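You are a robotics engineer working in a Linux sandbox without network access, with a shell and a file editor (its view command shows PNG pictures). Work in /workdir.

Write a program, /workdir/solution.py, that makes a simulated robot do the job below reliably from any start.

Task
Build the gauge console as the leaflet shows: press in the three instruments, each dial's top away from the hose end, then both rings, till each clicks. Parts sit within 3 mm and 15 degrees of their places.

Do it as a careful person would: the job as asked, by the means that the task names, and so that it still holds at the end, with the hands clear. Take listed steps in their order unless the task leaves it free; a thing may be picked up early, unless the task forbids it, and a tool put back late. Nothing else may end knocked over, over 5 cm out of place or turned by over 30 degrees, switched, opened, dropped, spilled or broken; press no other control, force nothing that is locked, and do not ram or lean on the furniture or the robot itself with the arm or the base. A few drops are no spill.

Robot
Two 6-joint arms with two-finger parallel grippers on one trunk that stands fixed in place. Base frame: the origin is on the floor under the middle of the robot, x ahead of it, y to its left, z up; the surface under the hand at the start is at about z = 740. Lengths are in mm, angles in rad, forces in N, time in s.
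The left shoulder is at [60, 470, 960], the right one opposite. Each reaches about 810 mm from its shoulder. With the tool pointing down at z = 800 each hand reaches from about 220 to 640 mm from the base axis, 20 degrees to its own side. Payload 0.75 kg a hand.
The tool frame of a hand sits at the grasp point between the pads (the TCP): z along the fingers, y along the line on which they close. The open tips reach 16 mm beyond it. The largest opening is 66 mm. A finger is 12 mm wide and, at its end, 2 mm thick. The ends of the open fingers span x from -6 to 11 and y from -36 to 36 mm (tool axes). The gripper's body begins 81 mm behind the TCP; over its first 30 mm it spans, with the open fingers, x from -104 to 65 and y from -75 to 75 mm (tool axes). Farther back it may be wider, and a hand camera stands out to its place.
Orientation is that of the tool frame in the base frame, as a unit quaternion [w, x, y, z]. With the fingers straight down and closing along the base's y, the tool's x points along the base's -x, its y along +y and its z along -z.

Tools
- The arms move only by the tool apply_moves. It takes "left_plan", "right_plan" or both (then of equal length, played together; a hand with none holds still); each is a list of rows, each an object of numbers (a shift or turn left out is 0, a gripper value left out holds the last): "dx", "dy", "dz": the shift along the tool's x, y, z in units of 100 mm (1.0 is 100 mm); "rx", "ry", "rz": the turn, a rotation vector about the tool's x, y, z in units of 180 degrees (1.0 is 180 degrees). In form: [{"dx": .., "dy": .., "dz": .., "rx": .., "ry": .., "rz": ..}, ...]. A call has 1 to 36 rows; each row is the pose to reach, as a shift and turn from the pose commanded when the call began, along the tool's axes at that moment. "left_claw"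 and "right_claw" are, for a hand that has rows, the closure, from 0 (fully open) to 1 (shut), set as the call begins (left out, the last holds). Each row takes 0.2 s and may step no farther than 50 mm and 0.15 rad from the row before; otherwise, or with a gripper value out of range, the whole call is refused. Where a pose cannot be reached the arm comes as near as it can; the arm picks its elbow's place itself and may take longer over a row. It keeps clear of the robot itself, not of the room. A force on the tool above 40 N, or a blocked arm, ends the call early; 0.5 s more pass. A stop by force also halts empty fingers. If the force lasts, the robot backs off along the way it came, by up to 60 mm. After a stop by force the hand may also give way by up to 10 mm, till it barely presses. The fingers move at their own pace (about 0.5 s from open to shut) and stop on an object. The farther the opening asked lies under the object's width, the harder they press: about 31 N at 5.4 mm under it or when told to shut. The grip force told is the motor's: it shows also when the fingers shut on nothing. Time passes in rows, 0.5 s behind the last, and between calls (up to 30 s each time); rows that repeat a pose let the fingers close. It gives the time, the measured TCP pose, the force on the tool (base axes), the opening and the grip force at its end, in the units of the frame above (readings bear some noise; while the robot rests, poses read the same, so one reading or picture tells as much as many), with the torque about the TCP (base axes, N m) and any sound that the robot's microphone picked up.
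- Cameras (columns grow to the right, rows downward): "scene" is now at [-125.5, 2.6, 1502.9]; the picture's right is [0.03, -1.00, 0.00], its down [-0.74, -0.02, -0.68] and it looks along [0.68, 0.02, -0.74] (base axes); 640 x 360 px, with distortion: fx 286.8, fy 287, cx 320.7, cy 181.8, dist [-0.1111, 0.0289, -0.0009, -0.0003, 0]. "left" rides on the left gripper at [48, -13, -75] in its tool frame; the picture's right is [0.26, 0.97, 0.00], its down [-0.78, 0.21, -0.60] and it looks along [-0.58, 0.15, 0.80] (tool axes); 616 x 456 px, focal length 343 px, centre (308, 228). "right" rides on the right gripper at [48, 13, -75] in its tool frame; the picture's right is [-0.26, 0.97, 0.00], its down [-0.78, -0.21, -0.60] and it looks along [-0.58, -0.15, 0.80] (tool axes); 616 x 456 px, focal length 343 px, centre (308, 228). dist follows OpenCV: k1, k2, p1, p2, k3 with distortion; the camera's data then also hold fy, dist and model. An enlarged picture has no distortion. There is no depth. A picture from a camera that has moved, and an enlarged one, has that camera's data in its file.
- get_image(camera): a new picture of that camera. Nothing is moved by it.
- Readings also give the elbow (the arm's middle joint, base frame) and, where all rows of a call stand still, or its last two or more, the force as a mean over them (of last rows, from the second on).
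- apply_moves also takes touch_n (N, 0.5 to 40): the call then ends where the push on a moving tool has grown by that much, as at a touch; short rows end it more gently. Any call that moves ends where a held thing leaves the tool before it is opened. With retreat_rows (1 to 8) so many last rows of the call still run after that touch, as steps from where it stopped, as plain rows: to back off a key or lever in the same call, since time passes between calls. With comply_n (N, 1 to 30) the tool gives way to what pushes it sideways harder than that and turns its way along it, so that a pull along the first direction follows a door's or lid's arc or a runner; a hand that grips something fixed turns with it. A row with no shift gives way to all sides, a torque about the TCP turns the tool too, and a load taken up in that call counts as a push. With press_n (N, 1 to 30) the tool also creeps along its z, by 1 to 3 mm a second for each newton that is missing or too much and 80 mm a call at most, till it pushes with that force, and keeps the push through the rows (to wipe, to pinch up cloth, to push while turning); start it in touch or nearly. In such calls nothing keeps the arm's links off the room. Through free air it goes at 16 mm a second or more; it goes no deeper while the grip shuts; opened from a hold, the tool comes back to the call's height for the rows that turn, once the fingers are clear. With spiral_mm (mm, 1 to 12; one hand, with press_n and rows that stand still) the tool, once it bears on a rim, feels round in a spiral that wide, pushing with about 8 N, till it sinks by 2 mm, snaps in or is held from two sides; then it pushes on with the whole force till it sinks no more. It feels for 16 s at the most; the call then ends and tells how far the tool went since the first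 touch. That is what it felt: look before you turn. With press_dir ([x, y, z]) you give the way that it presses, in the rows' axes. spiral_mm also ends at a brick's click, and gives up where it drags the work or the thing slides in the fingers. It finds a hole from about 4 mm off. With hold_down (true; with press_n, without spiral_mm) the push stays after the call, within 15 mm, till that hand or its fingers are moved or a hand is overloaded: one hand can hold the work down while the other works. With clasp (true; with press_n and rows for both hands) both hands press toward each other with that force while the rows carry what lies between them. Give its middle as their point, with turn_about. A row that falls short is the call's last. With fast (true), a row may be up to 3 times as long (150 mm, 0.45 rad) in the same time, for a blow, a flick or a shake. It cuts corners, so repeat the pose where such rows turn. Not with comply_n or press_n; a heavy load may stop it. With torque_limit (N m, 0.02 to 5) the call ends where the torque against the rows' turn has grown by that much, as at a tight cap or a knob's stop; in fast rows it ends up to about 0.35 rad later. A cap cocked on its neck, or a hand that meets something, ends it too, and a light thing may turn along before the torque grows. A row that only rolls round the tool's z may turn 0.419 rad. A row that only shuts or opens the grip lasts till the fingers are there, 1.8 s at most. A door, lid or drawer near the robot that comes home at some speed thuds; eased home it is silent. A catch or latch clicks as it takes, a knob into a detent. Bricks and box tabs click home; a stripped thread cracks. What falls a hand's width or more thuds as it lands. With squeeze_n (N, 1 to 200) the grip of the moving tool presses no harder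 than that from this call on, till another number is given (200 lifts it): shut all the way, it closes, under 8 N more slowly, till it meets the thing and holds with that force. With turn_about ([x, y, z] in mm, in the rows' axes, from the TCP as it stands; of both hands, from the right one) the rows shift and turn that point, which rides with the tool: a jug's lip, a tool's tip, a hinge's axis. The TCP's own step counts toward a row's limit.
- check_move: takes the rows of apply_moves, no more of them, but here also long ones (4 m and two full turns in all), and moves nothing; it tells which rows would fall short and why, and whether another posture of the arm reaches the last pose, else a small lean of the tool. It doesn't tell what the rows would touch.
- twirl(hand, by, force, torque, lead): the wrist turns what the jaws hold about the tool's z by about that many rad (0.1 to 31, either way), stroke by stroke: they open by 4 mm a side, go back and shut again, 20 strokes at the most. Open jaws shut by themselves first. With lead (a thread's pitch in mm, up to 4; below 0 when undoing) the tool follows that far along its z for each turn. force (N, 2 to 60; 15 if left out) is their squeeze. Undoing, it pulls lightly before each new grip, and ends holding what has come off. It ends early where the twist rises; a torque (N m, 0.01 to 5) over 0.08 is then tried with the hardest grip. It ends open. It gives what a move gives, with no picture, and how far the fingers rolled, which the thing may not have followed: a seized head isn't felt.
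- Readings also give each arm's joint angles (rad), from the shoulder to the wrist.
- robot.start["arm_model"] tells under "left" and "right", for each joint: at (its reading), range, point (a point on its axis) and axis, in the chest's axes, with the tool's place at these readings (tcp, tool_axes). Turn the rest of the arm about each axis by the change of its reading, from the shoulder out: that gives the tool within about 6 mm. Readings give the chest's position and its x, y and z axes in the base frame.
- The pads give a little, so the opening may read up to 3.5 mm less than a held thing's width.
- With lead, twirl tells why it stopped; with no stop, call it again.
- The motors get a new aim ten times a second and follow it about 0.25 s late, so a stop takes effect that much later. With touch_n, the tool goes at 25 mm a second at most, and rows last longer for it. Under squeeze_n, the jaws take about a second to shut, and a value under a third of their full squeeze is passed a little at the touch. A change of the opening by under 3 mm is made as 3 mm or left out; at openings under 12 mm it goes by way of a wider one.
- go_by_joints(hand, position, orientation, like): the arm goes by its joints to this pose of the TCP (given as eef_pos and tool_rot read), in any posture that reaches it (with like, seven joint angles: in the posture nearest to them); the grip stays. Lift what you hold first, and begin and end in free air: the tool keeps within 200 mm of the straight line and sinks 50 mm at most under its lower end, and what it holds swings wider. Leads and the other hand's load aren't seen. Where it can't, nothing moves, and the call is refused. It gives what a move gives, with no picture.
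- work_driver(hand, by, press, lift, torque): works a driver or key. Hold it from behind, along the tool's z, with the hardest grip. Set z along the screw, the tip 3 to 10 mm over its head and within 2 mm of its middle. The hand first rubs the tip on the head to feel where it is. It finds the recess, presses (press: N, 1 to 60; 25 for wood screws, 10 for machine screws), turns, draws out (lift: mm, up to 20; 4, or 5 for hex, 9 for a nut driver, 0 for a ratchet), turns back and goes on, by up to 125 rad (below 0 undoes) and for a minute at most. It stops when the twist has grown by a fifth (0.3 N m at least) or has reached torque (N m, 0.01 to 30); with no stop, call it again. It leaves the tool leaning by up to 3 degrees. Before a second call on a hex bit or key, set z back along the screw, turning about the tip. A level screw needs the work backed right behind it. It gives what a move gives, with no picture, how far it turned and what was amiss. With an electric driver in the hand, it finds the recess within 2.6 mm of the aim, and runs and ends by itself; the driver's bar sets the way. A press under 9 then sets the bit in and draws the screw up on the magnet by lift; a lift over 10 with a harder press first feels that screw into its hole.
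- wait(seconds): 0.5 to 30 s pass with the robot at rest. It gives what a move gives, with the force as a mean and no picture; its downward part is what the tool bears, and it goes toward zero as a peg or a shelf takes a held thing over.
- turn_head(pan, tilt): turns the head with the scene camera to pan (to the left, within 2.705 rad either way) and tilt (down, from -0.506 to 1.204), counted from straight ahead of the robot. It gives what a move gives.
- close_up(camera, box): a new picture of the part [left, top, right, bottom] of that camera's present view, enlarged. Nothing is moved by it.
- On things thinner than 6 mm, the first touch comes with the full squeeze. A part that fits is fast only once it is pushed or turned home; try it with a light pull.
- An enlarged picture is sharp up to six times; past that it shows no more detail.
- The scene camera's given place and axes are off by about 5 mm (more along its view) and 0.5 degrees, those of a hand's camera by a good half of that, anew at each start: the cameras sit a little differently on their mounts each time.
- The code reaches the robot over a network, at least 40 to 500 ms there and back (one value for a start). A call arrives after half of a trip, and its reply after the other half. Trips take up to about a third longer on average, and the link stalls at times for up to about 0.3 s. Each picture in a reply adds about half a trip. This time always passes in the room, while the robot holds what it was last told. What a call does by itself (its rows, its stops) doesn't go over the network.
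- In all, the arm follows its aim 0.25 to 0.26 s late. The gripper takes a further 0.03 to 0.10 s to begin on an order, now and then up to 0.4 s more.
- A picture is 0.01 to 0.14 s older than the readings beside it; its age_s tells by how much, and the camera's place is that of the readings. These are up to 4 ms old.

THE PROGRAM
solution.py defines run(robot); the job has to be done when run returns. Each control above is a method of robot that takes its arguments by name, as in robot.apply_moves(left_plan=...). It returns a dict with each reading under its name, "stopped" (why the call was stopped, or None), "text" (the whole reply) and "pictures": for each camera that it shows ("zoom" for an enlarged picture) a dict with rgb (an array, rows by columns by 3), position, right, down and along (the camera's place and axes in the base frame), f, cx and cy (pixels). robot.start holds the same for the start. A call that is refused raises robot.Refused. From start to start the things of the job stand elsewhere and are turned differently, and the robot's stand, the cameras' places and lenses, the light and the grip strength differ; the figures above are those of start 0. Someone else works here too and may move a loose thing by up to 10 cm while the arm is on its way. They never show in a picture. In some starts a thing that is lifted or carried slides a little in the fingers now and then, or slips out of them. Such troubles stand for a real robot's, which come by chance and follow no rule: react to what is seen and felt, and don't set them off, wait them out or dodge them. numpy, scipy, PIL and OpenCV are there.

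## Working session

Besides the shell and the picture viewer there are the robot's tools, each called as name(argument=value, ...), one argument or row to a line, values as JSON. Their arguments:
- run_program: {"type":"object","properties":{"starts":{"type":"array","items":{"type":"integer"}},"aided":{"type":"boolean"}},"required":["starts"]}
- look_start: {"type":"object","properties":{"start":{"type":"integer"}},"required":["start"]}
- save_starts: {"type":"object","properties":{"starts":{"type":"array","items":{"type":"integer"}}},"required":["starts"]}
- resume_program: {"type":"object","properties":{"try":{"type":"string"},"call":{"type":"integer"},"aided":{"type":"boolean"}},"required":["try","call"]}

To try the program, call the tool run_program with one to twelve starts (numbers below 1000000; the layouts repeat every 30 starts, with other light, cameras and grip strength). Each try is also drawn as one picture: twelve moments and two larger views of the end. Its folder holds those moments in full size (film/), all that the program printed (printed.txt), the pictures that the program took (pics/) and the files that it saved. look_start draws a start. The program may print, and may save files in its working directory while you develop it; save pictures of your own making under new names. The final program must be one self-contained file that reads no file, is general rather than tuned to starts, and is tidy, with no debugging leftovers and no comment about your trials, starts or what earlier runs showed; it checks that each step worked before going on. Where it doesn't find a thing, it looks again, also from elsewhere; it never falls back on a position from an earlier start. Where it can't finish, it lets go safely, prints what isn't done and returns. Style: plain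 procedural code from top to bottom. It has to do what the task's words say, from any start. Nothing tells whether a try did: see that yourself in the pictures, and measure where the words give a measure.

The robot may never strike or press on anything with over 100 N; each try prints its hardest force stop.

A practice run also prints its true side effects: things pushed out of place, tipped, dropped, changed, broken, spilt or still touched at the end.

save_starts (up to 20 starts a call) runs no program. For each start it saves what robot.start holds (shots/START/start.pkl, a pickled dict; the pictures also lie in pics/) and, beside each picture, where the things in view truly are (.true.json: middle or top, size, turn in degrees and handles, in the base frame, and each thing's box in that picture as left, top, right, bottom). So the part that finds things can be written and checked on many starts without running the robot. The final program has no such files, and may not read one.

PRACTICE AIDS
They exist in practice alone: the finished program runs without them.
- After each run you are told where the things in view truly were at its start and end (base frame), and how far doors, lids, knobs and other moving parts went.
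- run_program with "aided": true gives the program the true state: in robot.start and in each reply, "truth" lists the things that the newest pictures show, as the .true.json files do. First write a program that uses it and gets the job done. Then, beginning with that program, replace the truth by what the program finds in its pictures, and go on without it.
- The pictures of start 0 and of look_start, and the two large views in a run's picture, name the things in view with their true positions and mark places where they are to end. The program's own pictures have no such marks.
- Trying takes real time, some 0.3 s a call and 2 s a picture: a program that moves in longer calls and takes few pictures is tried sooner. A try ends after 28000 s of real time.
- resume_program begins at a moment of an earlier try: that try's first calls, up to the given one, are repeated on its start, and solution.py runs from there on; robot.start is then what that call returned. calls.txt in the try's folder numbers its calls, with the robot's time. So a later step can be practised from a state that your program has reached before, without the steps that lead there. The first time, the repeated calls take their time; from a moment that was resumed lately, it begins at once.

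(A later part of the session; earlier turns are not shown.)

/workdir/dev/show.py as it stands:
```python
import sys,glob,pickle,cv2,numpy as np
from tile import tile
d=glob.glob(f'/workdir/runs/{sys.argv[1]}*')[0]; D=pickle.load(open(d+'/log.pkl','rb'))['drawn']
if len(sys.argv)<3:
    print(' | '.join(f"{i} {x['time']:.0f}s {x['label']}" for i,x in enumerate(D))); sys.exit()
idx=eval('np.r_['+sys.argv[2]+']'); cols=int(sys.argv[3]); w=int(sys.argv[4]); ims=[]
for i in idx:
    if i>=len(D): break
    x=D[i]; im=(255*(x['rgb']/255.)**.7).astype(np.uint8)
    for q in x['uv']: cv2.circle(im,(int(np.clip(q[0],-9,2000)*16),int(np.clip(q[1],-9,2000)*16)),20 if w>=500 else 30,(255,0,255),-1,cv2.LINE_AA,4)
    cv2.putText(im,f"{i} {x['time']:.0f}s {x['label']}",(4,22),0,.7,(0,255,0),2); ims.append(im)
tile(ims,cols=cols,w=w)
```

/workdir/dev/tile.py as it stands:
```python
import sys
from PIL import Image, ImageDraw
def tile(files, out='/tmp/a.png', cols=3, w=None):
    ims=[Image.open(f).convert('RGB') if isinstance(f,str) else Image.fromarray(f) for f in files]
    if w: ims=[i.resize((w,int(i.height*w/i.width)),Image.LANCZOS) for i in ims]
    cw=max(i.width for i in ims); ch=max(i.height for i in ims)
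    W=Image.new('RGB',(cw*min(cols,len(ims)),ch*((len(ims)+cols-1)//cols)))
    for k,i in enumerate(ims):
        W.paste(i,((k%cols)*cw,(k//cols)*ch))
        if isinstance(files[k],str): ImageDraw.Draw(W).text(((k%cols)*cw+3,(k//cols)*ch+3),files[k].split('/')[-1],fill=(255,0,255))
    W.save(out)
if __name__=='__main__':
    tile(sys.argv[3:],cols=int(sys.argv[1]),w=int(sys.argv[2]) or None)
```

run_program(
  starts=[18,22,24,25,27,28,29,43],
  aided=true,
)

```text
start 18: the program ran to its end; ended at 443 s after 255 calls; force stops 0; side effects: none; picture: runs/023_start18/film.png
truly, at the start (base frame, mm): pressure gauge capsule middle [530.0, 145.0, 765.0], turned -40.0 degrees; depth gauge capsule middle [510.0, -100.0, 763.0], turned -155.0 degrees; compass capsule middle [565.0, -175.0, 765.0], turned -60.0 degrees; gauge guard ring middle [590.0, 225.0, 756.0], turned 90.0 degrees; compass bezel middle [610.0, -95.0, 756.0], turned 90.0 degrees; console boot middle [560.0, 20.0, 760.0], turned -90.0 degrees; console job board middle [565.0, 20.0, 750.0], turned -90.0 degrees; blue hose middle [502.0, -405.0, 744.0]
truly, at the end (base frame, mm): pressure gauge capsule middle [523.0, 21.0, 772.0], turned -90.0 degrees; depth gauge capsule middle [581.0, 20.0, 769.0], turned -90.0 degrees; compass capsule middle [633.0, 20.0, 772.0], turned -92.0 degrees; gauge guard ring middle [523.0, 21.0, 785.0], turned 72.0 degrees; compass bezel middle [633.0, 20.0, 784.0], turned 69.0 degrees; blue hose middle [502.0, -405.0, 744.0]; red hose middle [502.0, -523.0, 744.0]; blue hose plug middle [607.0, -373.0, 747.0], turned -90.0 degrees; blue hose plug middle [607.0, -437.0, 747.0], turned -90.0 degrees; red hose plug middle [607.0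, -555.0, 747.0], turned -90.0 degrees; green hose middle [502.0, -641.0, 744.0]; green hose plug middle [607.0, -609.0, 747.0], turned -90.0 degrees; console boot middle [559.0, 21.0, 760.0], turned -91.0 degrees; console job board middle [565.0, 20.0, 750.0], turned -90.0 degrees
The console is built.

start 22: the program ran to its end; ended at 441 s after 289 calls; force stops 0; side effects: none; picture: runs/023_start22/film.png
truly, at the start (base frame, mm): pressure gauge capsule middle [530.0, 145.0, 765.0], turned -40.0 degrees; depth gauge capsule middle [510.0, -100.0, 763.0], turned -155.0 degrees; compass capsule middle [565.0, -175.0, 765.0], turned -60.0 degrees; gauge guard ring middle [590.0, 225.0, 756.0], turned 90.0 degrees; compass bezel middle [610.0, -95.0, 756.0], turned 90.0 degrees; console boot middle [560.0, 20.0, 760.0], turned -90.0 degrees; console job board middle [565.0, 20.0, 750.0], turned -90.0 degrees; blue hose middle [502.0, -405.0, 744.0]
truly, at the end (base frame, mm): pressure gauge capsule middle [524.0, 21.0, 772.0], turned -89.0 degrees; depth gauge capsule middle [582.0, 21.0, 769.0], turned -90.0 degrees; compass capsule middle [634.0, 22.0, 772.0], turned -91.0 degrees; gauge guard ring middle [524.0, 21.0, 785.0], turned 66.0 degrees; compass bezel middle [634.0, 22.0, 784.0], turned 72.0 degrees; blue hose middle [502.0, -405.0, 744.0]; red hose middle [502.0, -523.0, 744.0]; blue hose plug middle [607.0, -373.0, 747.0], turned -90.0 degrees; blue hose plug middle [607.0, -437.0, 747.0], turned -90.0 degrees; red hose plug middle [607.0, -491.0, 747.0], turned -90.0 degrees; red hose plug middle [607.0, -555.0, 747.0], turned -90.0 degrees; green hose middle [502.0, -641.0, 744.0]; green hose plug middle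 [607.0, -609.0, 747.0], turned -90.0 degrees; console boot middle [559.0, 21.0, 760.0], turned -89.0 degrees; console job board middle [565.0, 20.0, 750.0], turned -90.0 degrees
The console is built.

start 24: the program ran to its end; ended at 439 s after 285 calls; force stops 0; side effects: none; picture: runs/023_start24/film.png
truly, at the start (base frame, mm): pressure gauge capsule middle [530.0, 145.0, 765.0], turned -40.0 degrees; depth gauge capsule middle [510.0, -100.0, 763.0], turned -155.0 degrees; compass capsule middle [565.0, -175.0, 765.0], turned -60.0 degrees; gauge guard ring middle [590.0, 225.0, 756.0], turned 90.0 degrees; compass bezel middle [610.0, -95.0, 756.0], turned 90.0 degrees; console boot middle [560.0, 20.0, 760.0], turned -90.0 degrees; console job board middle [565.0, 20.0, 750.0], turned -90.0 degrees; blue hose middle [502.0, -405.0, 744.0]
truly, at the end (base frame, mm): pressure gauge capsule middle [523.0, 21.0, 772.0], turned -91.0 degrees; depth gauge capsule middle [581.0, 21.0, 769.0], turned -89.0 degrees; compass capsule middle [633.0, 21.0, 772.0], turned -91.0 degrees; gauge guard ring middle [523.0, 21.0, 785.0], turned 65.0 degrees; compass bezel middle [633.0, 21.0, 784.0], turned 90.0 degrees; blue hose middle [502.0, -405.0, 744.0]; red hose middle [502.0, -523.0, 744.0]; blue hose plug middle [607.0, -373.0, 747.0], turned -90.0 degrees; blue hose plug middle [607.0, -437.0, 747.0], turned -90.0 degrees; green hose middle [502.0, -641.0, 744.0]; green hose plug middle [607.0, -609.0, 747.0], turned -90.0 degrees; console boot middle [559.0, 21.0, 760.0], turned -90.0 degrees; console job board middle [565.0, 20.0, 750.0], turned -90.0 degrees
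The console is built.

start 25: the program ran to its end; ended at 550 s after 291 calls; force stops 0; side effects: none; picture: runs/023_start25/film.png
truly, at the start (base frame, mm): pressure gauge capsule middle [530.0, 145.0, 765.0], turned -40.0 degrees; depth gauge capsule middle [510.0, -100.0, 763.0], turned -155.0 degrees; compass capsule middle [565.0, -175.0, 765.0], turned -60.0 degrees; gauge guard ring middle [590.0, 225.0, 756.0], turned 90.0 degrees; compass bezel middle [610.0, -95.0, 756.0], turned 90.0 degrees; yellow hose middle [502.0, -759.0, 744.0]; green hose middle [503.0, -641.0, 744.0]; black hose middle [503.0, -877.0, 744.0]; red hose middle [502.0, -523.0, 744.0]; yellow hose plug middle [608.0, -727.0, 747.0], turned -90.0 degrees; green hose plug middle [608.0, -673.0, 747.0], turned -90.0 degrees; yellow hose plug middle [608.0, -791.0, 747.0], turned -90.0 degrees; console boot middle [560.0, 20.0, 760.0], turned -90.0 degrees; green hose plug middle [608.0, -609.0, 747.0], turned -90.0 degrees; black hose plug middle [608.0, -845.0, 747.0], turned -90.0 degrees; console job board middle [565.0, 20.0, 750.0], turned -90.0 degrees
truly, at the end (base frame, mm): pressure gauge capsule middle [523.0, 21.0, 772.0], turned -91.0 degrees; depth gauge capsule middle [581.0, 20.0, 769.0], turned -90.0 degrees; compass capsule middle [633.0, 20.0, 772.0], turned -92.0 degrees; gauge guard ring middle [523.0, 21.0, 785.0], turned 64.0 degrees; compass bezel middle [633.0, 20.0, 784.0], turned 83.0 degrees; blue hose middle [502.0, -405.0, 744.0]; red hose middle [502.0, -523.0, 744.0]; blue hose plug middle [608.0, -373.0, 747.0], turned -90.0 degrees; red hose plug middle [608.0, -555.0, 747.0], turned -90.0 degrees; green hose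 middle [503.0, -641.0, 744.0]; green hose plug middle [608.0, -609.0, 747.0], turned -90.0 degrees; console boot middle [559.0, 21.0, 760.0], turned -91.0 degrees; console job board middle [565.0, 20.0, 750.0], turned -90.0 degrees; green hose plug middle [608.0, -673.0, 747.0], turned -90.0 degrees
The console is built.

start 27: the program ran to its end; ended at 464 s after 270 calls; force stops 0; side effects: none; picture: runs/023_start27/film.png
truly, at the start (base frame, mm): pressure gauge capsule middle [530.0, 145.0, 765.0], turned -40.0 degrees; depth gauge capsule middle [510.0, -100.0, 763.0], turned -155.0 degrees; compass capsule middle [565.0, -175.0, 765.0], turned -60.0 degrees; gauge guard ring middle [590.0, 225.0, 756.0], turned 90.0 degrees; compass bezel middle [610.0, -95.0, 756.0], turned 90.0 degrees; console boot middle [560.0, 20.0, 760.0], turned -90.0 degrees; console job board middle [565.0, 20.0, 750.0], turned -90.0 degrees; blue hose middle [502.0, -405.0, 744.0]; blue hose plug middle [607.0, -373.0, 747.0], turned -90.0 degrees; blue hose plug middle [607.0, -437.0, 747.0], turned -90.0 degrees
truly, at the end (base frame, mm): pressure gauge capsule middle [523.0, 20.0, 772.0], turned -90.0 degrees; depth gauge capsule middle [581.0, 21.0, 769.0], turned -90.0 degrees; compass capsule middle [633.0, 21.0, 772.0], turned -92.0 degrees; gauge guard ring middle [523.0, 20.0, 785.0], turned 67.0 degrees; compass bezel middle [633.0, 21.0, 784.0], turned 84.0 degrees; blue hose middle [502.0, -405.0, 744.0]; red hose middle [502.0, -523.0, 744.0]; blue hose plug middle [607.0, -373.0, 747.0], turned -90.0 degrees; red hose plug middle [607.0, -555.0, 747.0], turned -90.0 degrees; green hose middle [502.0, -641.0, 744.0]; green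 hose plug middle [607.0, -609.0, 747.0], turned -90.0 degrees; console boot middle [558.0, 20.0, 760.0], turned -90.0 degrees; console job board middle [565.0, 20.0, 750.0], turned -90.0 degrees; green hose plug middle [607.0, -673.0, 747.0], turned -90.0 degrees
The console is built.

start 28: the program ran to its end; ended at 531 s after 293 calls; force stops 0; side effects: none; picture: runs/023_start28/film.png
truly, at the start (base frame, mm): pressure gauge capsule middle [530.0, 145.0, 765.0], turned -40.0 degrees; depth gauge capsule middle [510.0, -100.0, 763.0], turned -155.0 degrees; compass capsule middle [565.0, -175.0, 765.0], turned -60.0 degrees; gauge guard ring middle [590.0, 225.0, 756.0], turned 90.0 degrees; compass bezel middle [610.0, -95.0, 756.0], turned 90.0 degrees; console boot middle [560.0, 20.0, 760.0], turned -90.0 degrees; console job board middle [565.0, 20.0, 750.0], turned -90.0 degrees; blue hose middle [502.0, -405.0, 744.0]
truly, at the end (base frame, mm): pressure gauge capsule middle [523.0, 20.0, 772.0], turned -90.0 degrees; depth gauge capsule middle [581.0, 20.0, 769.0], turned -90.0 degrees; compass capsule middle [633.0, 20.0, 772.0], turned -95.0 degrees; gauge guard ring middle [523.0, 20.0, 785.0], turned 68.0 degrees; compass bezel middle [633.0, 20.0, 784.0], turned 71.0 degrees; blue hose middle [502.0, -405.0, 744.0]; red hose middle [502.0, -523.0, 744.0]; blue hose plug middle [607.0, -373.0, 747.0], turned -90.0 degrees; blue hose plug middle [607.0, -437.0, 747.0], turned -90.0 degrees; red hose plug middle [607.0, -491.0, 747.0], turned -90.0 degrees; red hose plug middle [607.0, -555.0, 747.0], turned -90.0 degrees; green hose middle [502.0, -641.0, 744.0]; green hose plug middle [607.0, -609.0,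 747.0], turned -90.0 degrees; console boot middle [558.0, 20.0, 760.0], turned -90.0 degrees; console job board middle [565.0, 20.0, 750.0], turned -90.0 degrees
The console is built.

start 29: the program ran to its end; ended at 513 s after 290 calls; force stops 0; side effects: none; picture: runs/023_start29/film.png
truly, at the start (base frame, mm): pressure gauge capsule middle [530.0, 145.0, 765.0], turned -40.0 degrees; depth gauge capsule middle [510.0, -100.0, 763.0], turned -155.0 degrees; compass capsule middle [565.0, -175.0, 765.0], turned -60.0 degrees; gauge guard ring middle [590.0, 225.0, 756.0], turned 90.0 degrees; compass bezel middle [610.0, -95.0, 756.0], turned 90.0 degrees; console boot middle [560.0, 20.0, 760.0], turned -90.0 degrees; console job board middle [565.0, 20.0, 750.0], turned -90.0 degrees
truly, at the end (base frame, mm): pressure gauge capsule middle [523.0, 21.0, 772.0], turned -89.0 degrees; depth gauge capsule middle [581.0, 21.0, 769.0], turned -89.0 degrees; compass capsule middle [633.0, 21.0, 772.0], turned -92.0 degrees; gauge guard ring middle [523.0, 21.0, 785.0], turned 71.0 degrees; compass bezel middle [633.0, 21.0, 784.0], turned 76.0 degrees; blue hose middle [502.0, -405.0, 744.0]; red hose middle [502.0, -523.0, 744.0]; blue hose plug middle [608.0, -373.0, 747.0], turned -90.0 degrees; blue hose plug middle [608.0, -437.0, 747.0], turned -90.0 degrees; red hose plug middle [608.0, -555.0, 747.0], turned -90.0 degrees; green hose middle [503.0, -641.0, 744.0]; green hose plug middle [608.0, -609.0, 747.0], turned -90.0 degrees; console boot middle [558.0, 21.0, 760.0], turned -90.0 degrees; console job board middle [565.0, 20.0, 750.0], turned -90.0 degrees
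The console is built.

start 43: the program ran to its end; ended at 516 s after 299 calls; force stops 0; side effects: none; picture: runs/023_start43/film.png
truly, at the start (base frame, mm): pressure gauge capsule middle [530.0, 145.0, 765.0], turned -40.0 degrees; depth gauge capsule middle [510.0, -100.0, 763.0], turned -155.0 degrees; compass capsule middle [565.0, -175.0, 765.0], turned -60.0 degrees; gauge guard ring middle [590.0, 225.0, 756.0], turned 90.0 degrees; compass bezel middle [610.0, -95.0, 756.0], turned 90.0 degrees; console boot middle [560.0, 20.0, 760.0], turned -90.0 degrees; console job board middle [565.0, 20.0, 750.0], turned -90.0 degrees
truly, at the end (base frame, mm): pressure gauge capsule middle [523.0, 21.0, 772.0], turned -89.0 degrees; depth gauge capsule middle [581.0, 21.0, 769.0], turned -90.0 degrees; compass capsule middle [633.0, 21.0, 772.0], turned -91.0 degrees; gauge guard ring middle [523.0, 21.0, 785.0], turned 72.0 degrees; compass bezel middle [633.0, 21.0, 784.0], turned 40.0 degrees; blue hose middle [502.0, -405.0, 744.0]; red hose middle [502.0, -523.0, 744.0]; blue hose plug middle [607.0, -373.0, 747.0], turned -90.0 degrees; blue hose plug middle [607.0, -437.0, 747.0], turned -90.0 degrees; red hose plug middle [607.0, -491.0, 747.0], turned -90.0 degrees; red hose plug middle [607.0, -555.0, 747.0], turned -90.0 degrees; green hose middle [502.0, -641.0, 744.0]; green hose plug middle [607.0, -609.0, 747.0], turned -90.0 degrees; console boot middle [558.0, 21.0, 760.0], turned -90.0 degrees; console job board middle [565.0, 20.0, 750.0], turned -90.0 degrees; green hose plug middle [607.0, -673.0, 747.0], turned -90.0 degrees
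The console is built.
```

```bash
cd /workdir/dev; python3 sm.py 023
```

```text
18  | Pl@58 h..gaa----i1(S 27.6 r0.10) | Dr@123 h..gaa---i1(S 19.9 r0.05) | Crs@187 h..g | Cl@217 h..gaaa---i-0(S 20.5 r0.05) | Gl@286 h..gaa----i-0(S 24.0 r0.22) | Brs@349 h..g | Bl@380 h..gaa---i1(S 17.4 r0.09) | t=442.4 cpu 23.76
22  | Pl@51 h..gaaa--i1(S 24.0 r0.10) | Drs@104 h..g | Dl@132 h..gaa----i0(S 24.3 r0.10) | Crs@194 h? | Crs@202 h..g | Cl@226 h...gaa----i0(S 20.0 r0.05) | Gl@295 h..gaa--i6aa--i1(S 21.1 r0.29) | Brs@361 h..g | Bl@387 h..gaa---i4(S 18.9 r0.08) | t=440.6 cpu 31.11
24  | Pl@51 h..ga--i1(S 22.6 r0.12) | Dr@101 h..ga---i2(S 20.0 r0.06) | Crs@157 h..g | Cl@185 h..gaaa---i1(S 22.3 r0.04) | Gl@247 h..gaa-- | Gl@298 h..gaa----i-0(S 20.9 r0.22) | Brs@355 h..g | Bl@382 h...gaa---i1(S 17.9 r0.08) | t=438.6 cpu 25.90
25  | Pl@65 h..gaa---i4(S 22.3 r0.11) | Dr@128 h..gaa----i1(S 21.9 r0.06) | Crs@202 h...g | Cl@241 h..gaa---i1(S 26.1 r0.02) | Gl@315 h..gaa-- | Gl@377 h..gaaaa----i3(S 19.7 r0.24) | Brs@447 h..g | Bl@482 h..gaa---i2(S 18.2 r0.09) | t=550.2 cpu 26.03
27  | Pl@58 h? | Pl@65 h..ga---i3(S 18.5 r0.14) | Dr@123 h..gaa---i1(S 21.3 r0.04) | Crs@188 h..g | Cl@218 h...gaa---i1(S 17.4 r0.05) | Gl@285 h..gaaa----i6a---i4(S 21.2 r0.20) | Brs@366 h..g | Bl@396 h..gaa---i1(S 20.0 r0.08) | t=463.6 cpu 25.31
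28  | Pl@62 h..g | Pl@90 h..gaaa---i1(S 25.3 r0.07) | Drs@157 h..g | Dl@192 h..gaa---i0(S 19.8 r0.08) | Crs@258 h..g | Cl@290 h..gaaa----i1(S 22.9 r0.03) | Gl@366 h..gaa----i0(S 17.0 r0.20) | Brs@431 h..g | Bl@463 h..gaa---i2(S 21.6 r0.04) | t=530.5 cpu 30.01
29  | Pl@60 h..g | Pl@86 h..gaa----i1(S 21.2 r0.12) | Drs@150 h...g<  stopped in row 11 (right hand): the held thing left the tool; the co> | Dl@185 h...ga---i1(S 22.5 r0.15) | Crs@251 h..g | Cl@283 h...gaa---i0(S 23.1 r0.04) | Gl@356 h..gaa---i2(S 23.4 r0.23) | Brs@418 h..g | Bl@450 h..gaa---i2(S 18.5 r0.08) | t=513.0 cpu 30.22
43  | Pl@59 h..gaa---i0(S 28.1 r0.08) | Dr@119 h..gaa---i2(S 24.0 r0.03) | Crs@183 h..g | Cl@212 h..gaa---i-0 | AGAIN (S 27.0 r0.03) | Gl@305 h..gaa---i5a--i2(S 21.5 r0.24) | Brs@382 h..g | Bl@412 h..gaaUU | Bl@454 h..ga---i3(S 23.1 r0.03) | t=515.4 cpu 27.89
```

View /workdir/runs/023_start43/film.png

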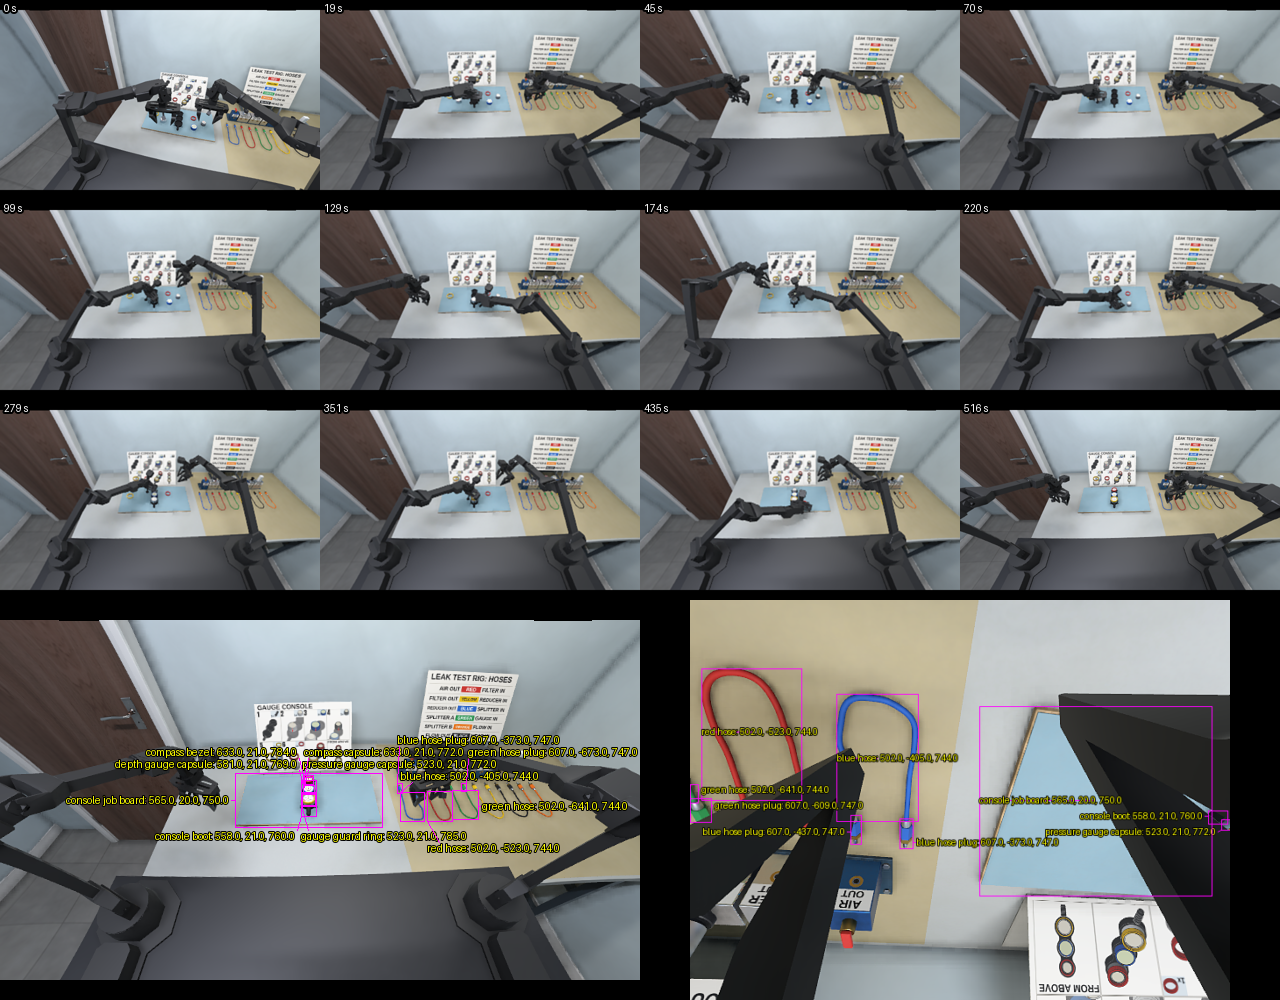

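```bash
cd /workdir/dev; cat lg.sh; sh lg.sh 023_start24 268 298 | cut -c1-190; echo; sh lg.sh 023_start25 345 377 | cut -c1-190; echo; sh lg.sh 023_start43 432 455 | cut -c1-190
```

```text
# usage: lg.sh RUN t0 t1 [exclude regex]
awk -v a=$2 -v b=$3 '$1>=a && $1<=b' /workdir/runs/$1*/dbg.txt | grep -v -E "${4:-XXXX}" | tr -s ' ' | sed 's/\[ /[/g; s/ \]/]/g' | cut -c1-200
 270.3 mv l err [-1.9 -0.2 -3.8 0.2 0.2 -0.1] way [0 1 1 0 -1 0] dq [2 3 7 0 -4 1] F [-0.3, 0.3, 0.6]
 270.3 grip by right [-1.6 3.48 -1.41 0.58 0.64 -0.02] from planned [-2.67 4.87 -2.38 0.78 0.31 -0.17]
 270.3 at [-3.56 3.38 0.77 0.8 0.85 -0.12] T[525 17 802] 72 6
 272.0 mv l err [0.8 -0.8 0.5 -0.1 -0.2 -0.2] way [0 1 -1 0 -1 0] dq [0 3 -6 1 0 -4] F [-4.1, 4.4, 0.2]
 272.0 grip by right [-0.21 0.24 0.06 0.03 -0.11 -0.] from planned [-2.89 5.12 -2.35 0.81 0.2 -0.17]
 272.0 at [0.69 -0.56 0.56 -0.1 -0.28 -0.17] T[529 13 801] 72 5
 275.1 mv l err [-0.9 2.9 -2.7 0.4 0.3 -0.2] way [0 -1 1 0 -1 0] dq [-2 -4 15 0 -2 -5] F [-0.9, 0.2, -1.4]
 275.1 slide -1 -0.7 h 4.9 F -0.8 -1.4
 279.2 mv l err [1.3 1.7 0.7 0.3 0.1 0.1] way [0 -1 1 0 -1 0] dq [-3 3 -9 -1 11 -1] F [4.6, -3.9, 2.4]
 279.2 slide 1 -1.2 h 2.1 F 6.0 2.4
 280.6 mv l err [1. -0.3 2.9 -0.4 -0.3 0.1] way [-1 -1 1 0 -1 0] dq [-1 -7 6 0 -8 2] F [5.5, -7.7, 2.1]
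 280.6 sink 0.60 -1.5 h 2.5 F 9.3 2.1
 281.9 mv l err [0.7 -0.7 3. -0.3 -0.2 0.1] way [0 -1 1 0 -1 0] dq [0 -5 1 2 -3 1] F [6.3, -4.8, 2.4]
 281.9 sink 0.20 -1.8 h 3.0 F 7.9 2.4
 283.1 mv l err [0.3 -0.7 2.2 -0.1 -0.1 0.1] way [1 -1 1 0 -1 0] dq [1 -2 -3 -1 2 3] F [3.7, -4.6, 2.1]
 283.1 sink 0 -1.7 h 2.7 F 5.8 2.1
 287.1 mv l err [0.2 0.2 -0. -0. -0.1 -0.1] way [0 1 1 1 -1 -1] dq [-1 0 1 1 -2 -3] F [1.6, -0.2, 0.8]
 287.1 grip by left [-0.33 -1.15 2.63 4.47 5.46 -0.01] from planned [-3.2 3.93 0.27 5.29 5.65 -0.15]
 289.6 mv l err [-1.1 -1.4 0.4 -0. -0.1 -0.2] way [-1 -1 1 1 -1 -1] dq [3 -1 2 0 -2 -1] F [4.3, -3.9, -0.9]
 293.4 mv l err [1.2 0.3 0.6 0.1 -0.1 0.2] way [0 -1 -1 -1 1 1] dq [0 1 -4 -11 3 12] F [0.2, -1.0, -2.2]
 294.5 mv l err [0.7 -0.2 1. -0. -0.1 -0.1] way [0 -1 -1 -1 1 1] dq [-1 0 -3 0 1 -2] F [0.5, -0.2, -2.4]

 345.1 mv l err [-2.2 1.6 -2.2 0.5 0.1 0.] way [0 1 1 0 -1 0] dq [2 -6 18 -6 -4 4] F [-2.6, 2.2, 0.9]
 345.1 grip by right [-1.47 4.38 -0.96 0.73 0.54 0.05] from planned [-2.59 5.55 -1.96 0.57 0.05 0.25]
 345.1 at [-3.73 6.13 2.86 1.21 0.67 0.06] T[524 21 803] 71 6
 347.5 mv l err [0.3 -0.8 -0.1 -0.4 0. 0.1] way [0 1 -1 1 -1 0] dq [-1 0 1 4 -5 1] F [-4.6, 6.1, 0.7]
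 347.5 grip by right [0.28 0.01 0.01 0.18 -0.25 0.02] from planned [-2.31 5.56 -1.93 0.74 -0.2 0.29]
 347.5 at [0.59 -0.91 -0.15 -0.18 -0.23 0.15] T[528 14 800] 72 5
 351.6 mv l err [-0.6 1.7 -2.2 0.2 0.2 0.3] way [0 -1 1 0 -1 0] dq [-1 -3 12 -1 -5 5] F [4.7, -4.3, 1.1]
 351.6 slide -1 -1.8 h 5.4 F 6.4 1.1
 354.7 mv l err [1.4 1.1 1.4 -0. -0.1 0.1] way [0 -1 1 0 -1 0] dq [-2 -3 0 -1 1 -1] F [0.8, -1.5, 0.4]
 354.7 slide 1 -1.7 h 3.3 F 1.6 0.4
 356.3 mv l err [0.9 -1. 2.6 -0. 0. 0.2] way [0 -1 1 0 -1 0] dq [0 3 -16 -1 13 5] F [3.8, -3.5, 3.8]
 356.3 sink 0.60 -2.2 h 3.4 F 5.2 3.8
 358.1 mv l err [0.6 -0.5 2.9 -0.2 -0.1 0.3] way [0 -1 1 0 -1 0] dq [0 -4 -1 -2 1 6] F [5.0, -5.3, 1.8]
 358.1 sink 0.20 -2.2 h 3.7 F 7.3 1.8
 359.6 mv l err [0.4 -0.5 2. -0.2 -0.3 -0.1] way [0 -1 1 0 -1 -1] dq [0 -4 3 0 -5 -2] F [2.8, -2.3, 1.3]
 359.6 sink 0 -2.2 h 3.2 F 3.6 1.3
 364.2 mv l err [0.8 1.3 0.1 0.1 0. 0.3] way [0 1 1 1 -1 -1] dq [-2 0 0 -4 2 5] F [0.3, -0.1, 0.9]
 364.2 grip by left [0.43 -3.77 1.63 4.77 5. -0.01] from planned [-1.89 1.77 -0.34 5.52 4.8 0.32]
 367.6 mv l err [-0.7 -1.1 0. 0.2 0.1 -0.1] way [-1 -1 1 1 -1 -1] dq [3 1 -4 -9 7 10] F [3.8, -2.5, -1.1]
 371.6 mv l err [-0.6 -0.1 0.6 0. 0. -0.3] way [0 -1 -1 -1 1 1] dq [0 -2 1 4 2 -8] F [0.8, -0.9, -2.6]
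 373.0 mv l err [-1.5 -0.1 0.8 -0.3 0.1 -0.1] way [0 -1 -1 -1 1 1] dq [0 -5 8 11 -4 -10] F [0.9, -0.4, -3.2]

 435.1 mv r err [-1.1 -0.2 -1.3 -0.3 0.1 -0.1] way [-1 1 -1 1 1 -1] dq [2 -4 10 -5 -4 2] F [-6.1, -1.9, -1.1]
 435.1 boot by watcher [-2.05 1.05 1.48 0.52 0.18 -0.97]
 435.1 below [0.07 0.74 -0.92 -0.97 -0.14 -0.08]
 440.2 mv l err [3. 0.7 4.9 -0.4 -0.5 0.2] way [0 1 -1 0 -1 0] dq [-3 -2 -7 -1 -2 1] F [-3.2, 1.8, 1.2]
 440.2 grip by right [-1.95 2.36 0.63 -0.52 -0.47 0.03] from planned [-2.14 2.46 0.34 -0.65 -0.67 -0.01]
 440.2 at [1.26 2.93 11.63 -0.89 -0.96 0.23] T[638 20 809] 77 4
 442.2 mv l err [0.2 1.1 2.6 -0.1 -0.3 0.] way [1 1 -1 0 1 0] dq [-1 -13 19 -3 -12 0] F [-3.8, 2.5, 1.2]
 442.2 grip by right [-0.55 0.35 -0.74 -0.02 -0.02 0.] from planned [-2.63 2.76 -0.46 -0.67 -0.69 -0.01]
 442.2 at [-0.28 1.39 1.91 -0.1 -0.32 0.] T[636 18 800] 77 5
 442.2 UNREACHABLE left [635.31 24.02 807.95] [0.67 1.22 0.57 -0.07 0.59 0.05] -0.00
 446.1 mv l err [3. 1. 2.4 0.1 -0.5 0.1] way [0 1 -1 1 -1 -1] dq [-3 0 -7 -30 -2 25] F [-3.0, 0.6, 2.9]
 446.1 grip by left [2.57 -2.81 0.21 0.47 0.48 -0.] from planned [-0.06 -0.05 -0.2 -0.2 -0.21 -0.01]
 446.1 UNREACHABLE left [623.04 116.08 769.43] [0.54 1. 1.24 2.03 0.16 -2.13] -0.03
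 450.2 mv l err [0.1 0.1 1.3 -0.5 0.3 0.5] way [0 -1 1 -1 1 1] dq [0 -3 1 -4 0 17] F [2.5, -1.0, -1.9]
 454.6 spots scene [('compass b', [630, 113], 0.93)]
 454.6 PLAN compass bezel left home ease 8.4 lean 54 [633.35 112.95 751.] [635.51 26.17 778.3] 36 0
```

```bash
cd /workdir/dev; sh lg.sh 023_start28 70 91 | cut -c1-190; echo;  sh lg.sh 023_start29 70 87 | cut -c1-190; echo; sh lg.sh 023_start29 163 186 | cut -c1-190
```

```text
 71.3 mv l err [-1.3 -0.9 -1. 0. 0.2 -0.1] way [-1 1 -1 0 -1 -1] dq [2 1 0 2 1 0] F [-2.6, 1.7, -0.1]
 71.3 part [527.77 149.16 750.49] yaw 51 tilt 0.1 off [-6.78 -1.38 17.44] T[530 145 765] -40 0
 74.2 mv l err [-0.4 0.2 -0.5 -0. 0.1 -0.3] way [-1 1 -1 -1 -1 0] dq [-1 -1 4 2 -4 -6] F [-2.5, 2.0, 0.9]
 74.2 part [528.37 148.93 750.72] yaw 51 tilt 0.1 off [-0.39 0.87 0.38] T[530 145 765] -40 0
 76.7 width 50.90 27.80
 78.4 mv l err [-0.4 -0.2 -3.5 0.1 0.5 0.2] way [0 -1 -1 1 1 -1] dq [0 10 -8 5 6 0] F [0.9, -0.6, -3.6]
 78.4 grip by left [0.35 -0.09 -3.39 -0.02 0.91 -1.45] from planned [-0.13 -0.02 -4.02 0.75 0.63 -1.23]
 81.0 mv l err [-0.8 -0.2 -3.8 0.3 0.4 0.2] way [0 0 0 0 0 0] dq [1 10 -6 1 5 2] F [2.0, -1.1, -1.6]
 81.0 grip by left [-0.06 0.01 -0. 0.04 0.07 -0.12] from planned [-0.16 0.03 -4.02 0.83 0.64 -1.35]
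 84.1 mv l err [-1.5 1.1 -0.4 0.5 0.3 -0.1] way [-1 1 1 -1 -1 1] dq [1 0 1 -1 9 -3] F [-4.2, 1.9, 9.0]
 88.5 mv l err [0.5 -0.7 0.5 0.1 0.1 -0.] way [0 -1 -1 1 1 -1] dq [0 3 -8 1 7 -3] F [0.2, -0.3, -2.4]
 90.5 spots scene [('pressure ', [521, 147], 0.84), ('depth gau', [510, -98], 0.83), ('compass', [563, -171], 0.75), ('guard rin', [582, 228], 0.94), ('compass b', [606, -90], 0.93)]
 90.5 PLAN pressure gauge left home ease 15.8 lean 20 [520.84 147.08 751.] [522.74 23.86 757.3] 49 0

 71.5 mv l err [-0.7 -0.8 -0.9 -0. 0.1 -0.] way [-1 1 -1 0 -1 1] dq [2 2 0 1 -1 0] F [-3.3, 2.2, 1.7]
 71.5 part [541.05 140.83 751.12] yaw 50 tilt 0.1 off [-1.32 -0.04 -0.05] T[530 145 765] -40 0
 73.8 width 50.80 32.80
 75.5 mv l err [0.5 -0.6 1. -0.1 -0.1 0.3] way [0 -1 -1 1 1 -1] dq [1 0 -2 -2 1 8] F [2.0, -1.6, -4.1]
 75.5 grip by left [-0.66 0.25 -6.23 -0.06 1.17 2.36] from planned [0.42 -0.38 -6.13 0.77 0.59 2.2]
 78.2 mv l err [-2.4 0.2 -4.2 0.2 0.4 -0.] way [0 1 0 0 0 0] dq [2 5 4 1 -1 1] F [0.6, 0.5, -0.7]
 78.2 grip by left [-0.1 0.04 0.07 0.06 -0.02 0.1] from planned [0.38 -0.28 -6.06 0.79 0.53 2.3]
 80.6 mv l err [-0.9 -0.8 -0. 0.3 0.2 -0.3] way [-1 1 -1 -1 -1 1] dq [3 2 -5 0 9 -4] F [-5.7, 5.3, 4.5]
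 84.8 mv l err [0.9 -1. 0.6 -0.1 -0. -0.1] way [0 -1 -1 1 1 -1] dq [0 2 -7 3 2 -5] F [0.6, 0.0, -2.3]
 86.7 spots scene [('pressure ', [534, 135], 0.84), ('depth gau', [518, -106], 0.83), ('compass', [572, -178], 0.8), ('guard rin', [599, 218], 0.94), ('compass b', [615, -100], 0.93)]
 86.7 PLAN pressure gauge left home ease 15.9 lean 20 [534.4 136.87 751.] [534.52 15.37 757.3] 52 -0

 164.4 mv r err [-0.8 0.1 -1.2 0. 0. 0.3] way [-1 1 -1 0 -1 0] dq [0 -1 5 1 -5 -5] F [-5.8, -2.9, 1.9]
 164.4 part [517.77 -104.72 751.03] yaw -65 tilt 0.1 off [-0.53 -0.57 -1.37] T[510 -100 763] -155 0
 168.4 mv r err [-0.5 -0.1 -1.1 -0. 0. 0.3] way [-1 1 -1 0 -1 0] dq [0 0 4 1 -4 -5] F [-4.1, -3.6, 1.4]
 168.4 part [517.46 -105.15 750.74] yaw -66 tilt 0.1 off [0.27 0.17 -0.04] T[510 -100 763] -155 0
 171.2 width 44.50 32.80
 172.8 mv r err [-0. -0.1 -3.4 -0.2 0.4 -0.1] way [0 -1 -1 0 1 0] dq [0 12 -12 2 9 0] F [-0.5, 0.7, -2.7]
 172.8 grip by right [1.38 0.17 0.17 0.13 -0.31 0.11] from planned [0.24 -0.53 -0.17 0.19 -0.15 -0.27]
 172.8 spots scene [('depth gau', [533, -111], 0.11), ('compass', [572, -181], 0.52), ('guard rin', [597, 218], 0.95), ('compass b', [557, 15], 0.02)]
 177.6 ! apply_moves stopped in row 11 (right hand): the held thing left the tool; the commanded pose is now the measured one [] {'stopped in row 11 (right hand)': 'the held thing left the t
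 178.6 mv r err [2.5 -5.3 0.4 -0.1 0.6 -9.6] way [0 1 1 0 -1 0] dq [-3 -9 16 -22 -9 175] F [-3.1, -2.0, -0.5]
 182.8 mv r err [-0.8 -0. -1.4 -0. 0.2 0.1] way [0 -1 -1 0 1 0] dq [0 2 2 3 0 -3] F [1.0, -0.6, -2.2]
 185.0 spots scene [('depth gau', [506, -91], 0.82), ('compass', [572, -178], 0.81), ('guard rin', [597, 218], 0.94), ('compass b', [615, -100], 0.92)]
 185.0 PLAN depth gauge left home ease 13.2 lean 40 [503.71 -91.48 751.] [592.51 14.94 757.3] -37 -0
```

```bash
cd /workdir/dev; python3 show.py 023_start24 | tr '|' '\n' | awk '$2+0>265 && $2+0<290' | tr '\n' '|'; python3 show.py 023_start25 | tr '|' '\n' | awk '$2+0>340 && $2+0<366' | tr '\n' '|';  python3 show.py 023_start22 | tr '|' '\n' | awk '$2+0>315 && $2+0<356' | tr '\n' '|'
```

```text
 65 270s guard ri 0.51 0.52 1.00 | 66 272s guard ri 0.54 0.56 1.00 | 67 283s guard ri 0.20 0.18 1.00 | 68 287s guard ri 0.26 0.40 1.00 | 67 345s guard ri 0.63 0.63 1.00 | 68 348s guard ri 0.67 0.64 1.00 | 69 360s guard ri 0.28 0.27 1.00 | 70 364s guard ri 0.23 0.71 1.00 | 79 318s guard ri 0.17 0.67 1.00 | 80 320s guard ri 0.69 0.66 1.00 | 81 329s guard ri 0.19 0.45 1.00 | 82 331s guard ri 0.66 0.66 1.00 | 83 333s guard ri 0.66 0.62 1.00 | 84 344s guard ri 0.54 0.48 1.00 |
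```

```bash
cd /workdir/dev; python3 show.py 023_start24 66,67,68 3 500; cp /tmp/a.png /tmp/a1.png; python3 show.py 023_start25 68,69,70 3 500; cp /tmp/a.png /tmp/a2.png; python3 show.py 023_start22 80,81,84 3 500; python3 -c "
import cv2,numpy as np
cv2.imwrite('/tmp/a.png',np.vstack([cv2.imread(f) for f in ('/tmp/a1.png','/tmp/a2.png','/tmp/a.png')]))"
```

```text
(no output)
```

View /tmp/a.png

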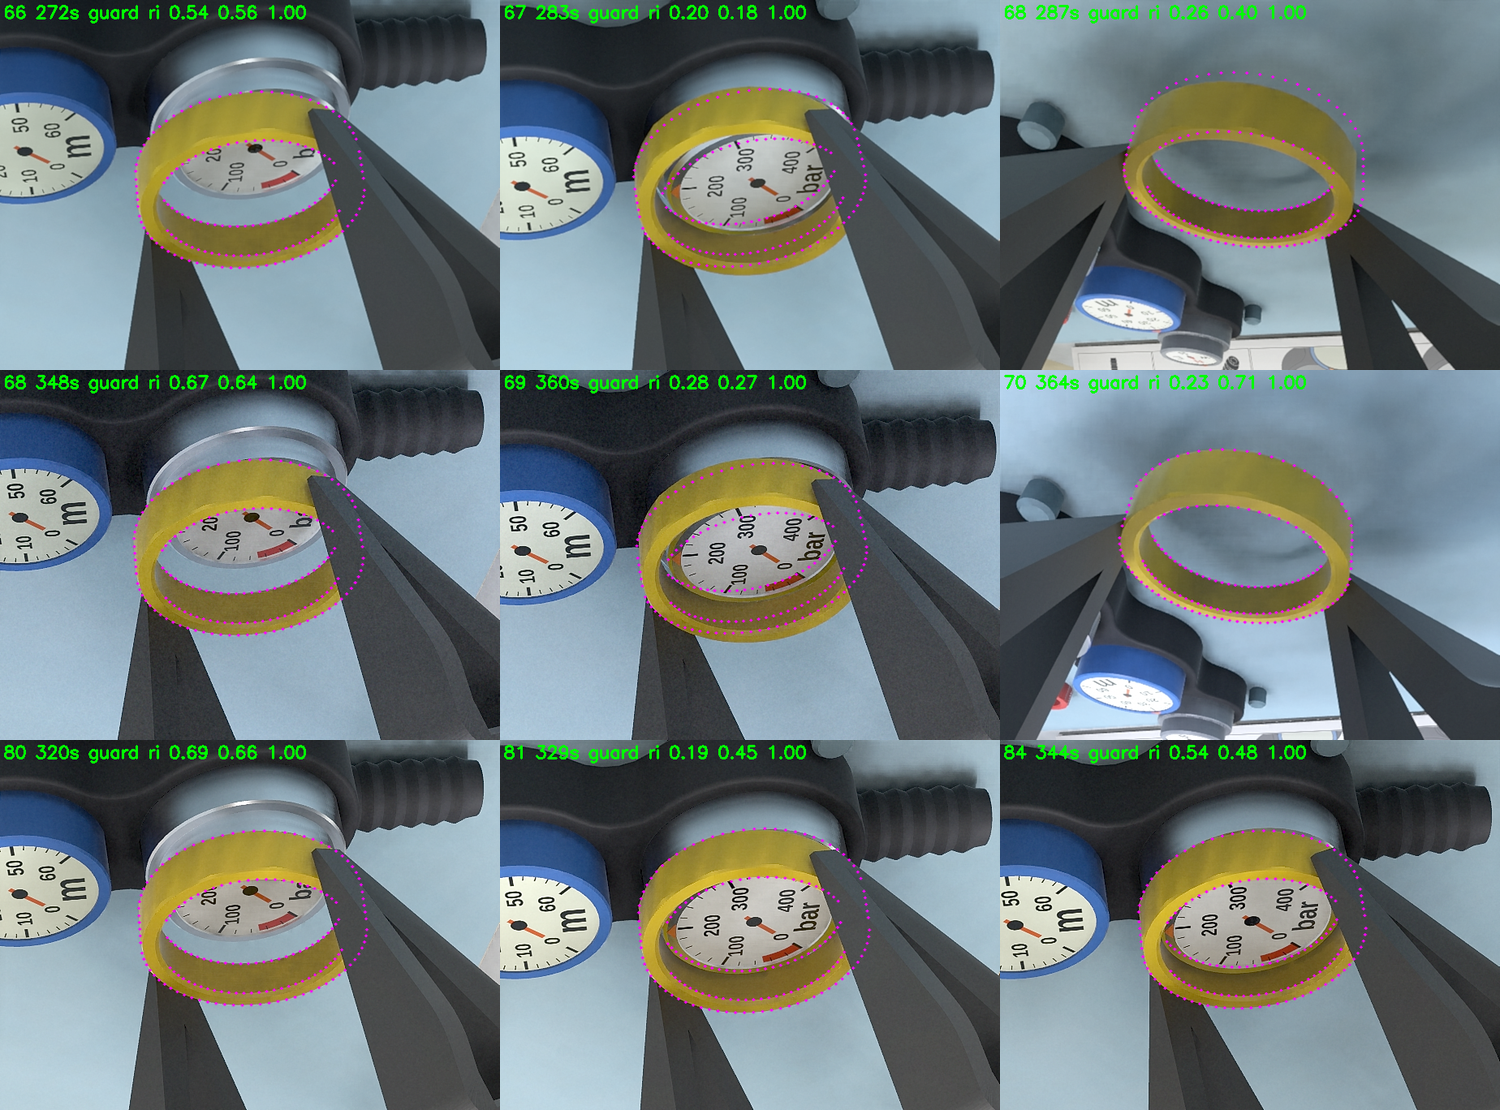

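```bash
cd /workdir/dev; cat > tru.py <<'E'
import sys,pickle,glob,numpy as np
# tru.py RUN_startN t0 t1 key1 key2
L=pickle.load(open(glob.glob(f'../runs/{sys.argv[1]}/log.pkl')[0],'rb'))['log']
for m,a,r in L:
    t=r.get('time')
    if t is None or not float(sys.argv[2])<=t<=float(sys.argv[3]) or m=='close_up': continue
    print('%.1f'%t,m[:5],*[(k,x['centre'],x.get('tilt')) for k in sys.argv[4:] for x in r.get('truth',[]) if k in x['name']])
E
python3 tru.py 023_start24 271 284 guard press; python3 tru.py 023_start25 347 360 guard press; python3 tru.py 023_start22 319 345 guard press;  sh lg.sh 023_start22 319 345 "mv "
```

```text
272.0 apply ('guard', [529.0, 13.0, 801.0], 5) ('press', [525.0, 20.0, 772.0], 0)
275.1 apply ('guard', [527.0, 16.0, 791.0], 6) ('press', [525.0, 20.0, 772.0], 0)
279.2 apply ('guard', [528.0, 17.0, 788.0], 14) ('press', [525.0, 20.0, 772.0], 0)
280.6 apply ('guard', [528.0, 17.0, 789.0], 11) ('press', [525.0, 20.0, 772.0], 0)
281.9 apply ('guard', [528.0, 17.0, 789.0], 9) ('press', [525.0, 20.0, 772.0], 0)
283.1 apply ('guard', [528.0, 17.0, 789.0], 9) ('press', [525.0, 20.0, 772.0], 0)
347.5 apply ('guard', [528.0, 14.0, 800.0], 5) ('press', [524.0, 21.0, 772.0], 0)
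351.6 apply ('guard', [526.0, 17.0, 790.0], 5) ('press', [524.0, 21.0, 772.0], 0)
354.7 apply ('guard', [527.0, 18.0, 789.0], 8) ('press', [524.0, 20.0, 772.0], 0)
356.3 apply ('guard', [527.0, 18.0, 789.0], 8) ('press', [524.0, 20.0, 772.0], 0)
358.1 apply ('guard', [527.0, 18.0, 789.0], 7) ('press', [524.0, 20.0, 772.0], 0)
359.6 apply ('guard', [526.0, 18.0, 789.0], 7) ('press', [524.0, 21.0, 772.0], 0)
320.4 apply ('guard', [526.0, 15.0, 799.0], 5) ('press', [524.0, 21.0, 772.0], 0)
323.4 apply ('guard', [526.0, 18.0, 790.0], 6) ('press', [524.0, 21.0, 772.0], 0)
324.9 apply ('guard', [526.0, 18.0, 789.0], 8) ('press', [524.0, 21.0, 772.0], 0)
326.1 apply ('guard', [526.0, 19.0, 789.0], 7) ('press', [524.0, 21.0, 772.0], 0)
327.3 apply ('guard', [525.0, 19.0, 788.0], 7) ('press', [524.0, 21.0, 772.0], 0)
328.6 apply ('guard', [525.0, 19.0, 788.0], 7) ('press', [524.0, 21.0, 772.0], 0)
331.0 apply ('guard', [527.0, 18.0, 800.0], 5) ('press', [524.0, 21.0, 772.0], 0)
333.3 apply ('guard', [528.0, 15.0, 802.0], 5) ('press', [524.0, 21.0, 772.0], 0)
336.2 apply ('guard', [526.0, 17.0, 790.0], 8) ('press', [524.0, 21.0, 772.0], 0)
339.2 apply ('guard', [527.0, 18.0, 789.0], 10) ('press', [524.0, 21.0, 772.0], 0)
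341.6 apply ('guard', [526.0, 18.0, 789.0], 7) ('press', [524.0, 21.0, 772.0], 0)
342.9 apply ('guard', [526.0, 19.0, 789.0], 6) ('press', [524.0, 21.0, 772.0], 0)
344.1 apply ('guard', [524.0, 20.0, 787.0], 3) ('press', [524.0, 21.0, 772.0], 0)
 320.4 grip by right [-0.2 -0.64 0.38 -0.23 0.08 -0.01] from planned [-1.22 5.85 -0.03 0.64 0.28 -0.07]
 320.4 at [-1.21 -0.98 -0.83 -0.28 0.45 0.15] T[526 15 799] 70 5
 323.4 slide -1 -1.3 h 5.3 F 7.1 -1.1
 324.9 slide 1 -1.7 h 3.9 F 7.1 2.7
 326.1 sink 0.60 -1.1 h 3.5 F 7.4 1.6
 327.3 sink 0.20 -1.0 h 3.0 F 6.6 1.9
 328.6 sink 0 -0.5 h 2.8 F 6.1 2.2
 328.6 grip by right [-0.55 -2.93 3.01 4.81 3.57 -0.] from planned [-1.76 2.88 2.93 5.46 3.85 -0.06]
 328.6 in [0.67 -2.33 5.86 4.52 3.41 0.16] T[525 20 788] 68 7
 331.0 grip by right [-0.09 4.19 -2.82 0.32 0.63 -0.01] from planned [-1.83 7.17 0.28 5.78 4.47 -0.06]
 331.0 at [-0.35 2.43 0.07 0.1 0.5 0.11] T[527 18 800] 68 5
 333.3 grip by right [-0.3 -0.56 0.34 -0.11 0.11 -0.] from planned [-2.14 6.59 0.6 5.68 4.58 -0.07]
 333.3 at [0.53 -0.83 1.76 -0.16 0.07 0.11] T[528 15 802] 68 5
 336.2 slide -1 -2.0 h 4.5 F 2.1 2.8
 339.2 slide 1 -2.3 h 3.7 F -2.8 7.9
 341.6 sink 0.60 -1.7 h 3.9 F 6.0 2.6
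 342.9 sink 0.20 -0.5 h 3.2 F 4.4 1.5
 344.1 sink 0 0.6 h 2.2 F 4.4 0.9
 344.1 grip by right [-1. 2. -0.86 3.13 2.72 -0.02] from planned [-3.2 8.66 0.02 8.8 7.32 -0.09]
 344.1 in [-0.25 3.69 1.31 3.22 2.64 -0.24] T[524 20 787] 66 3
```

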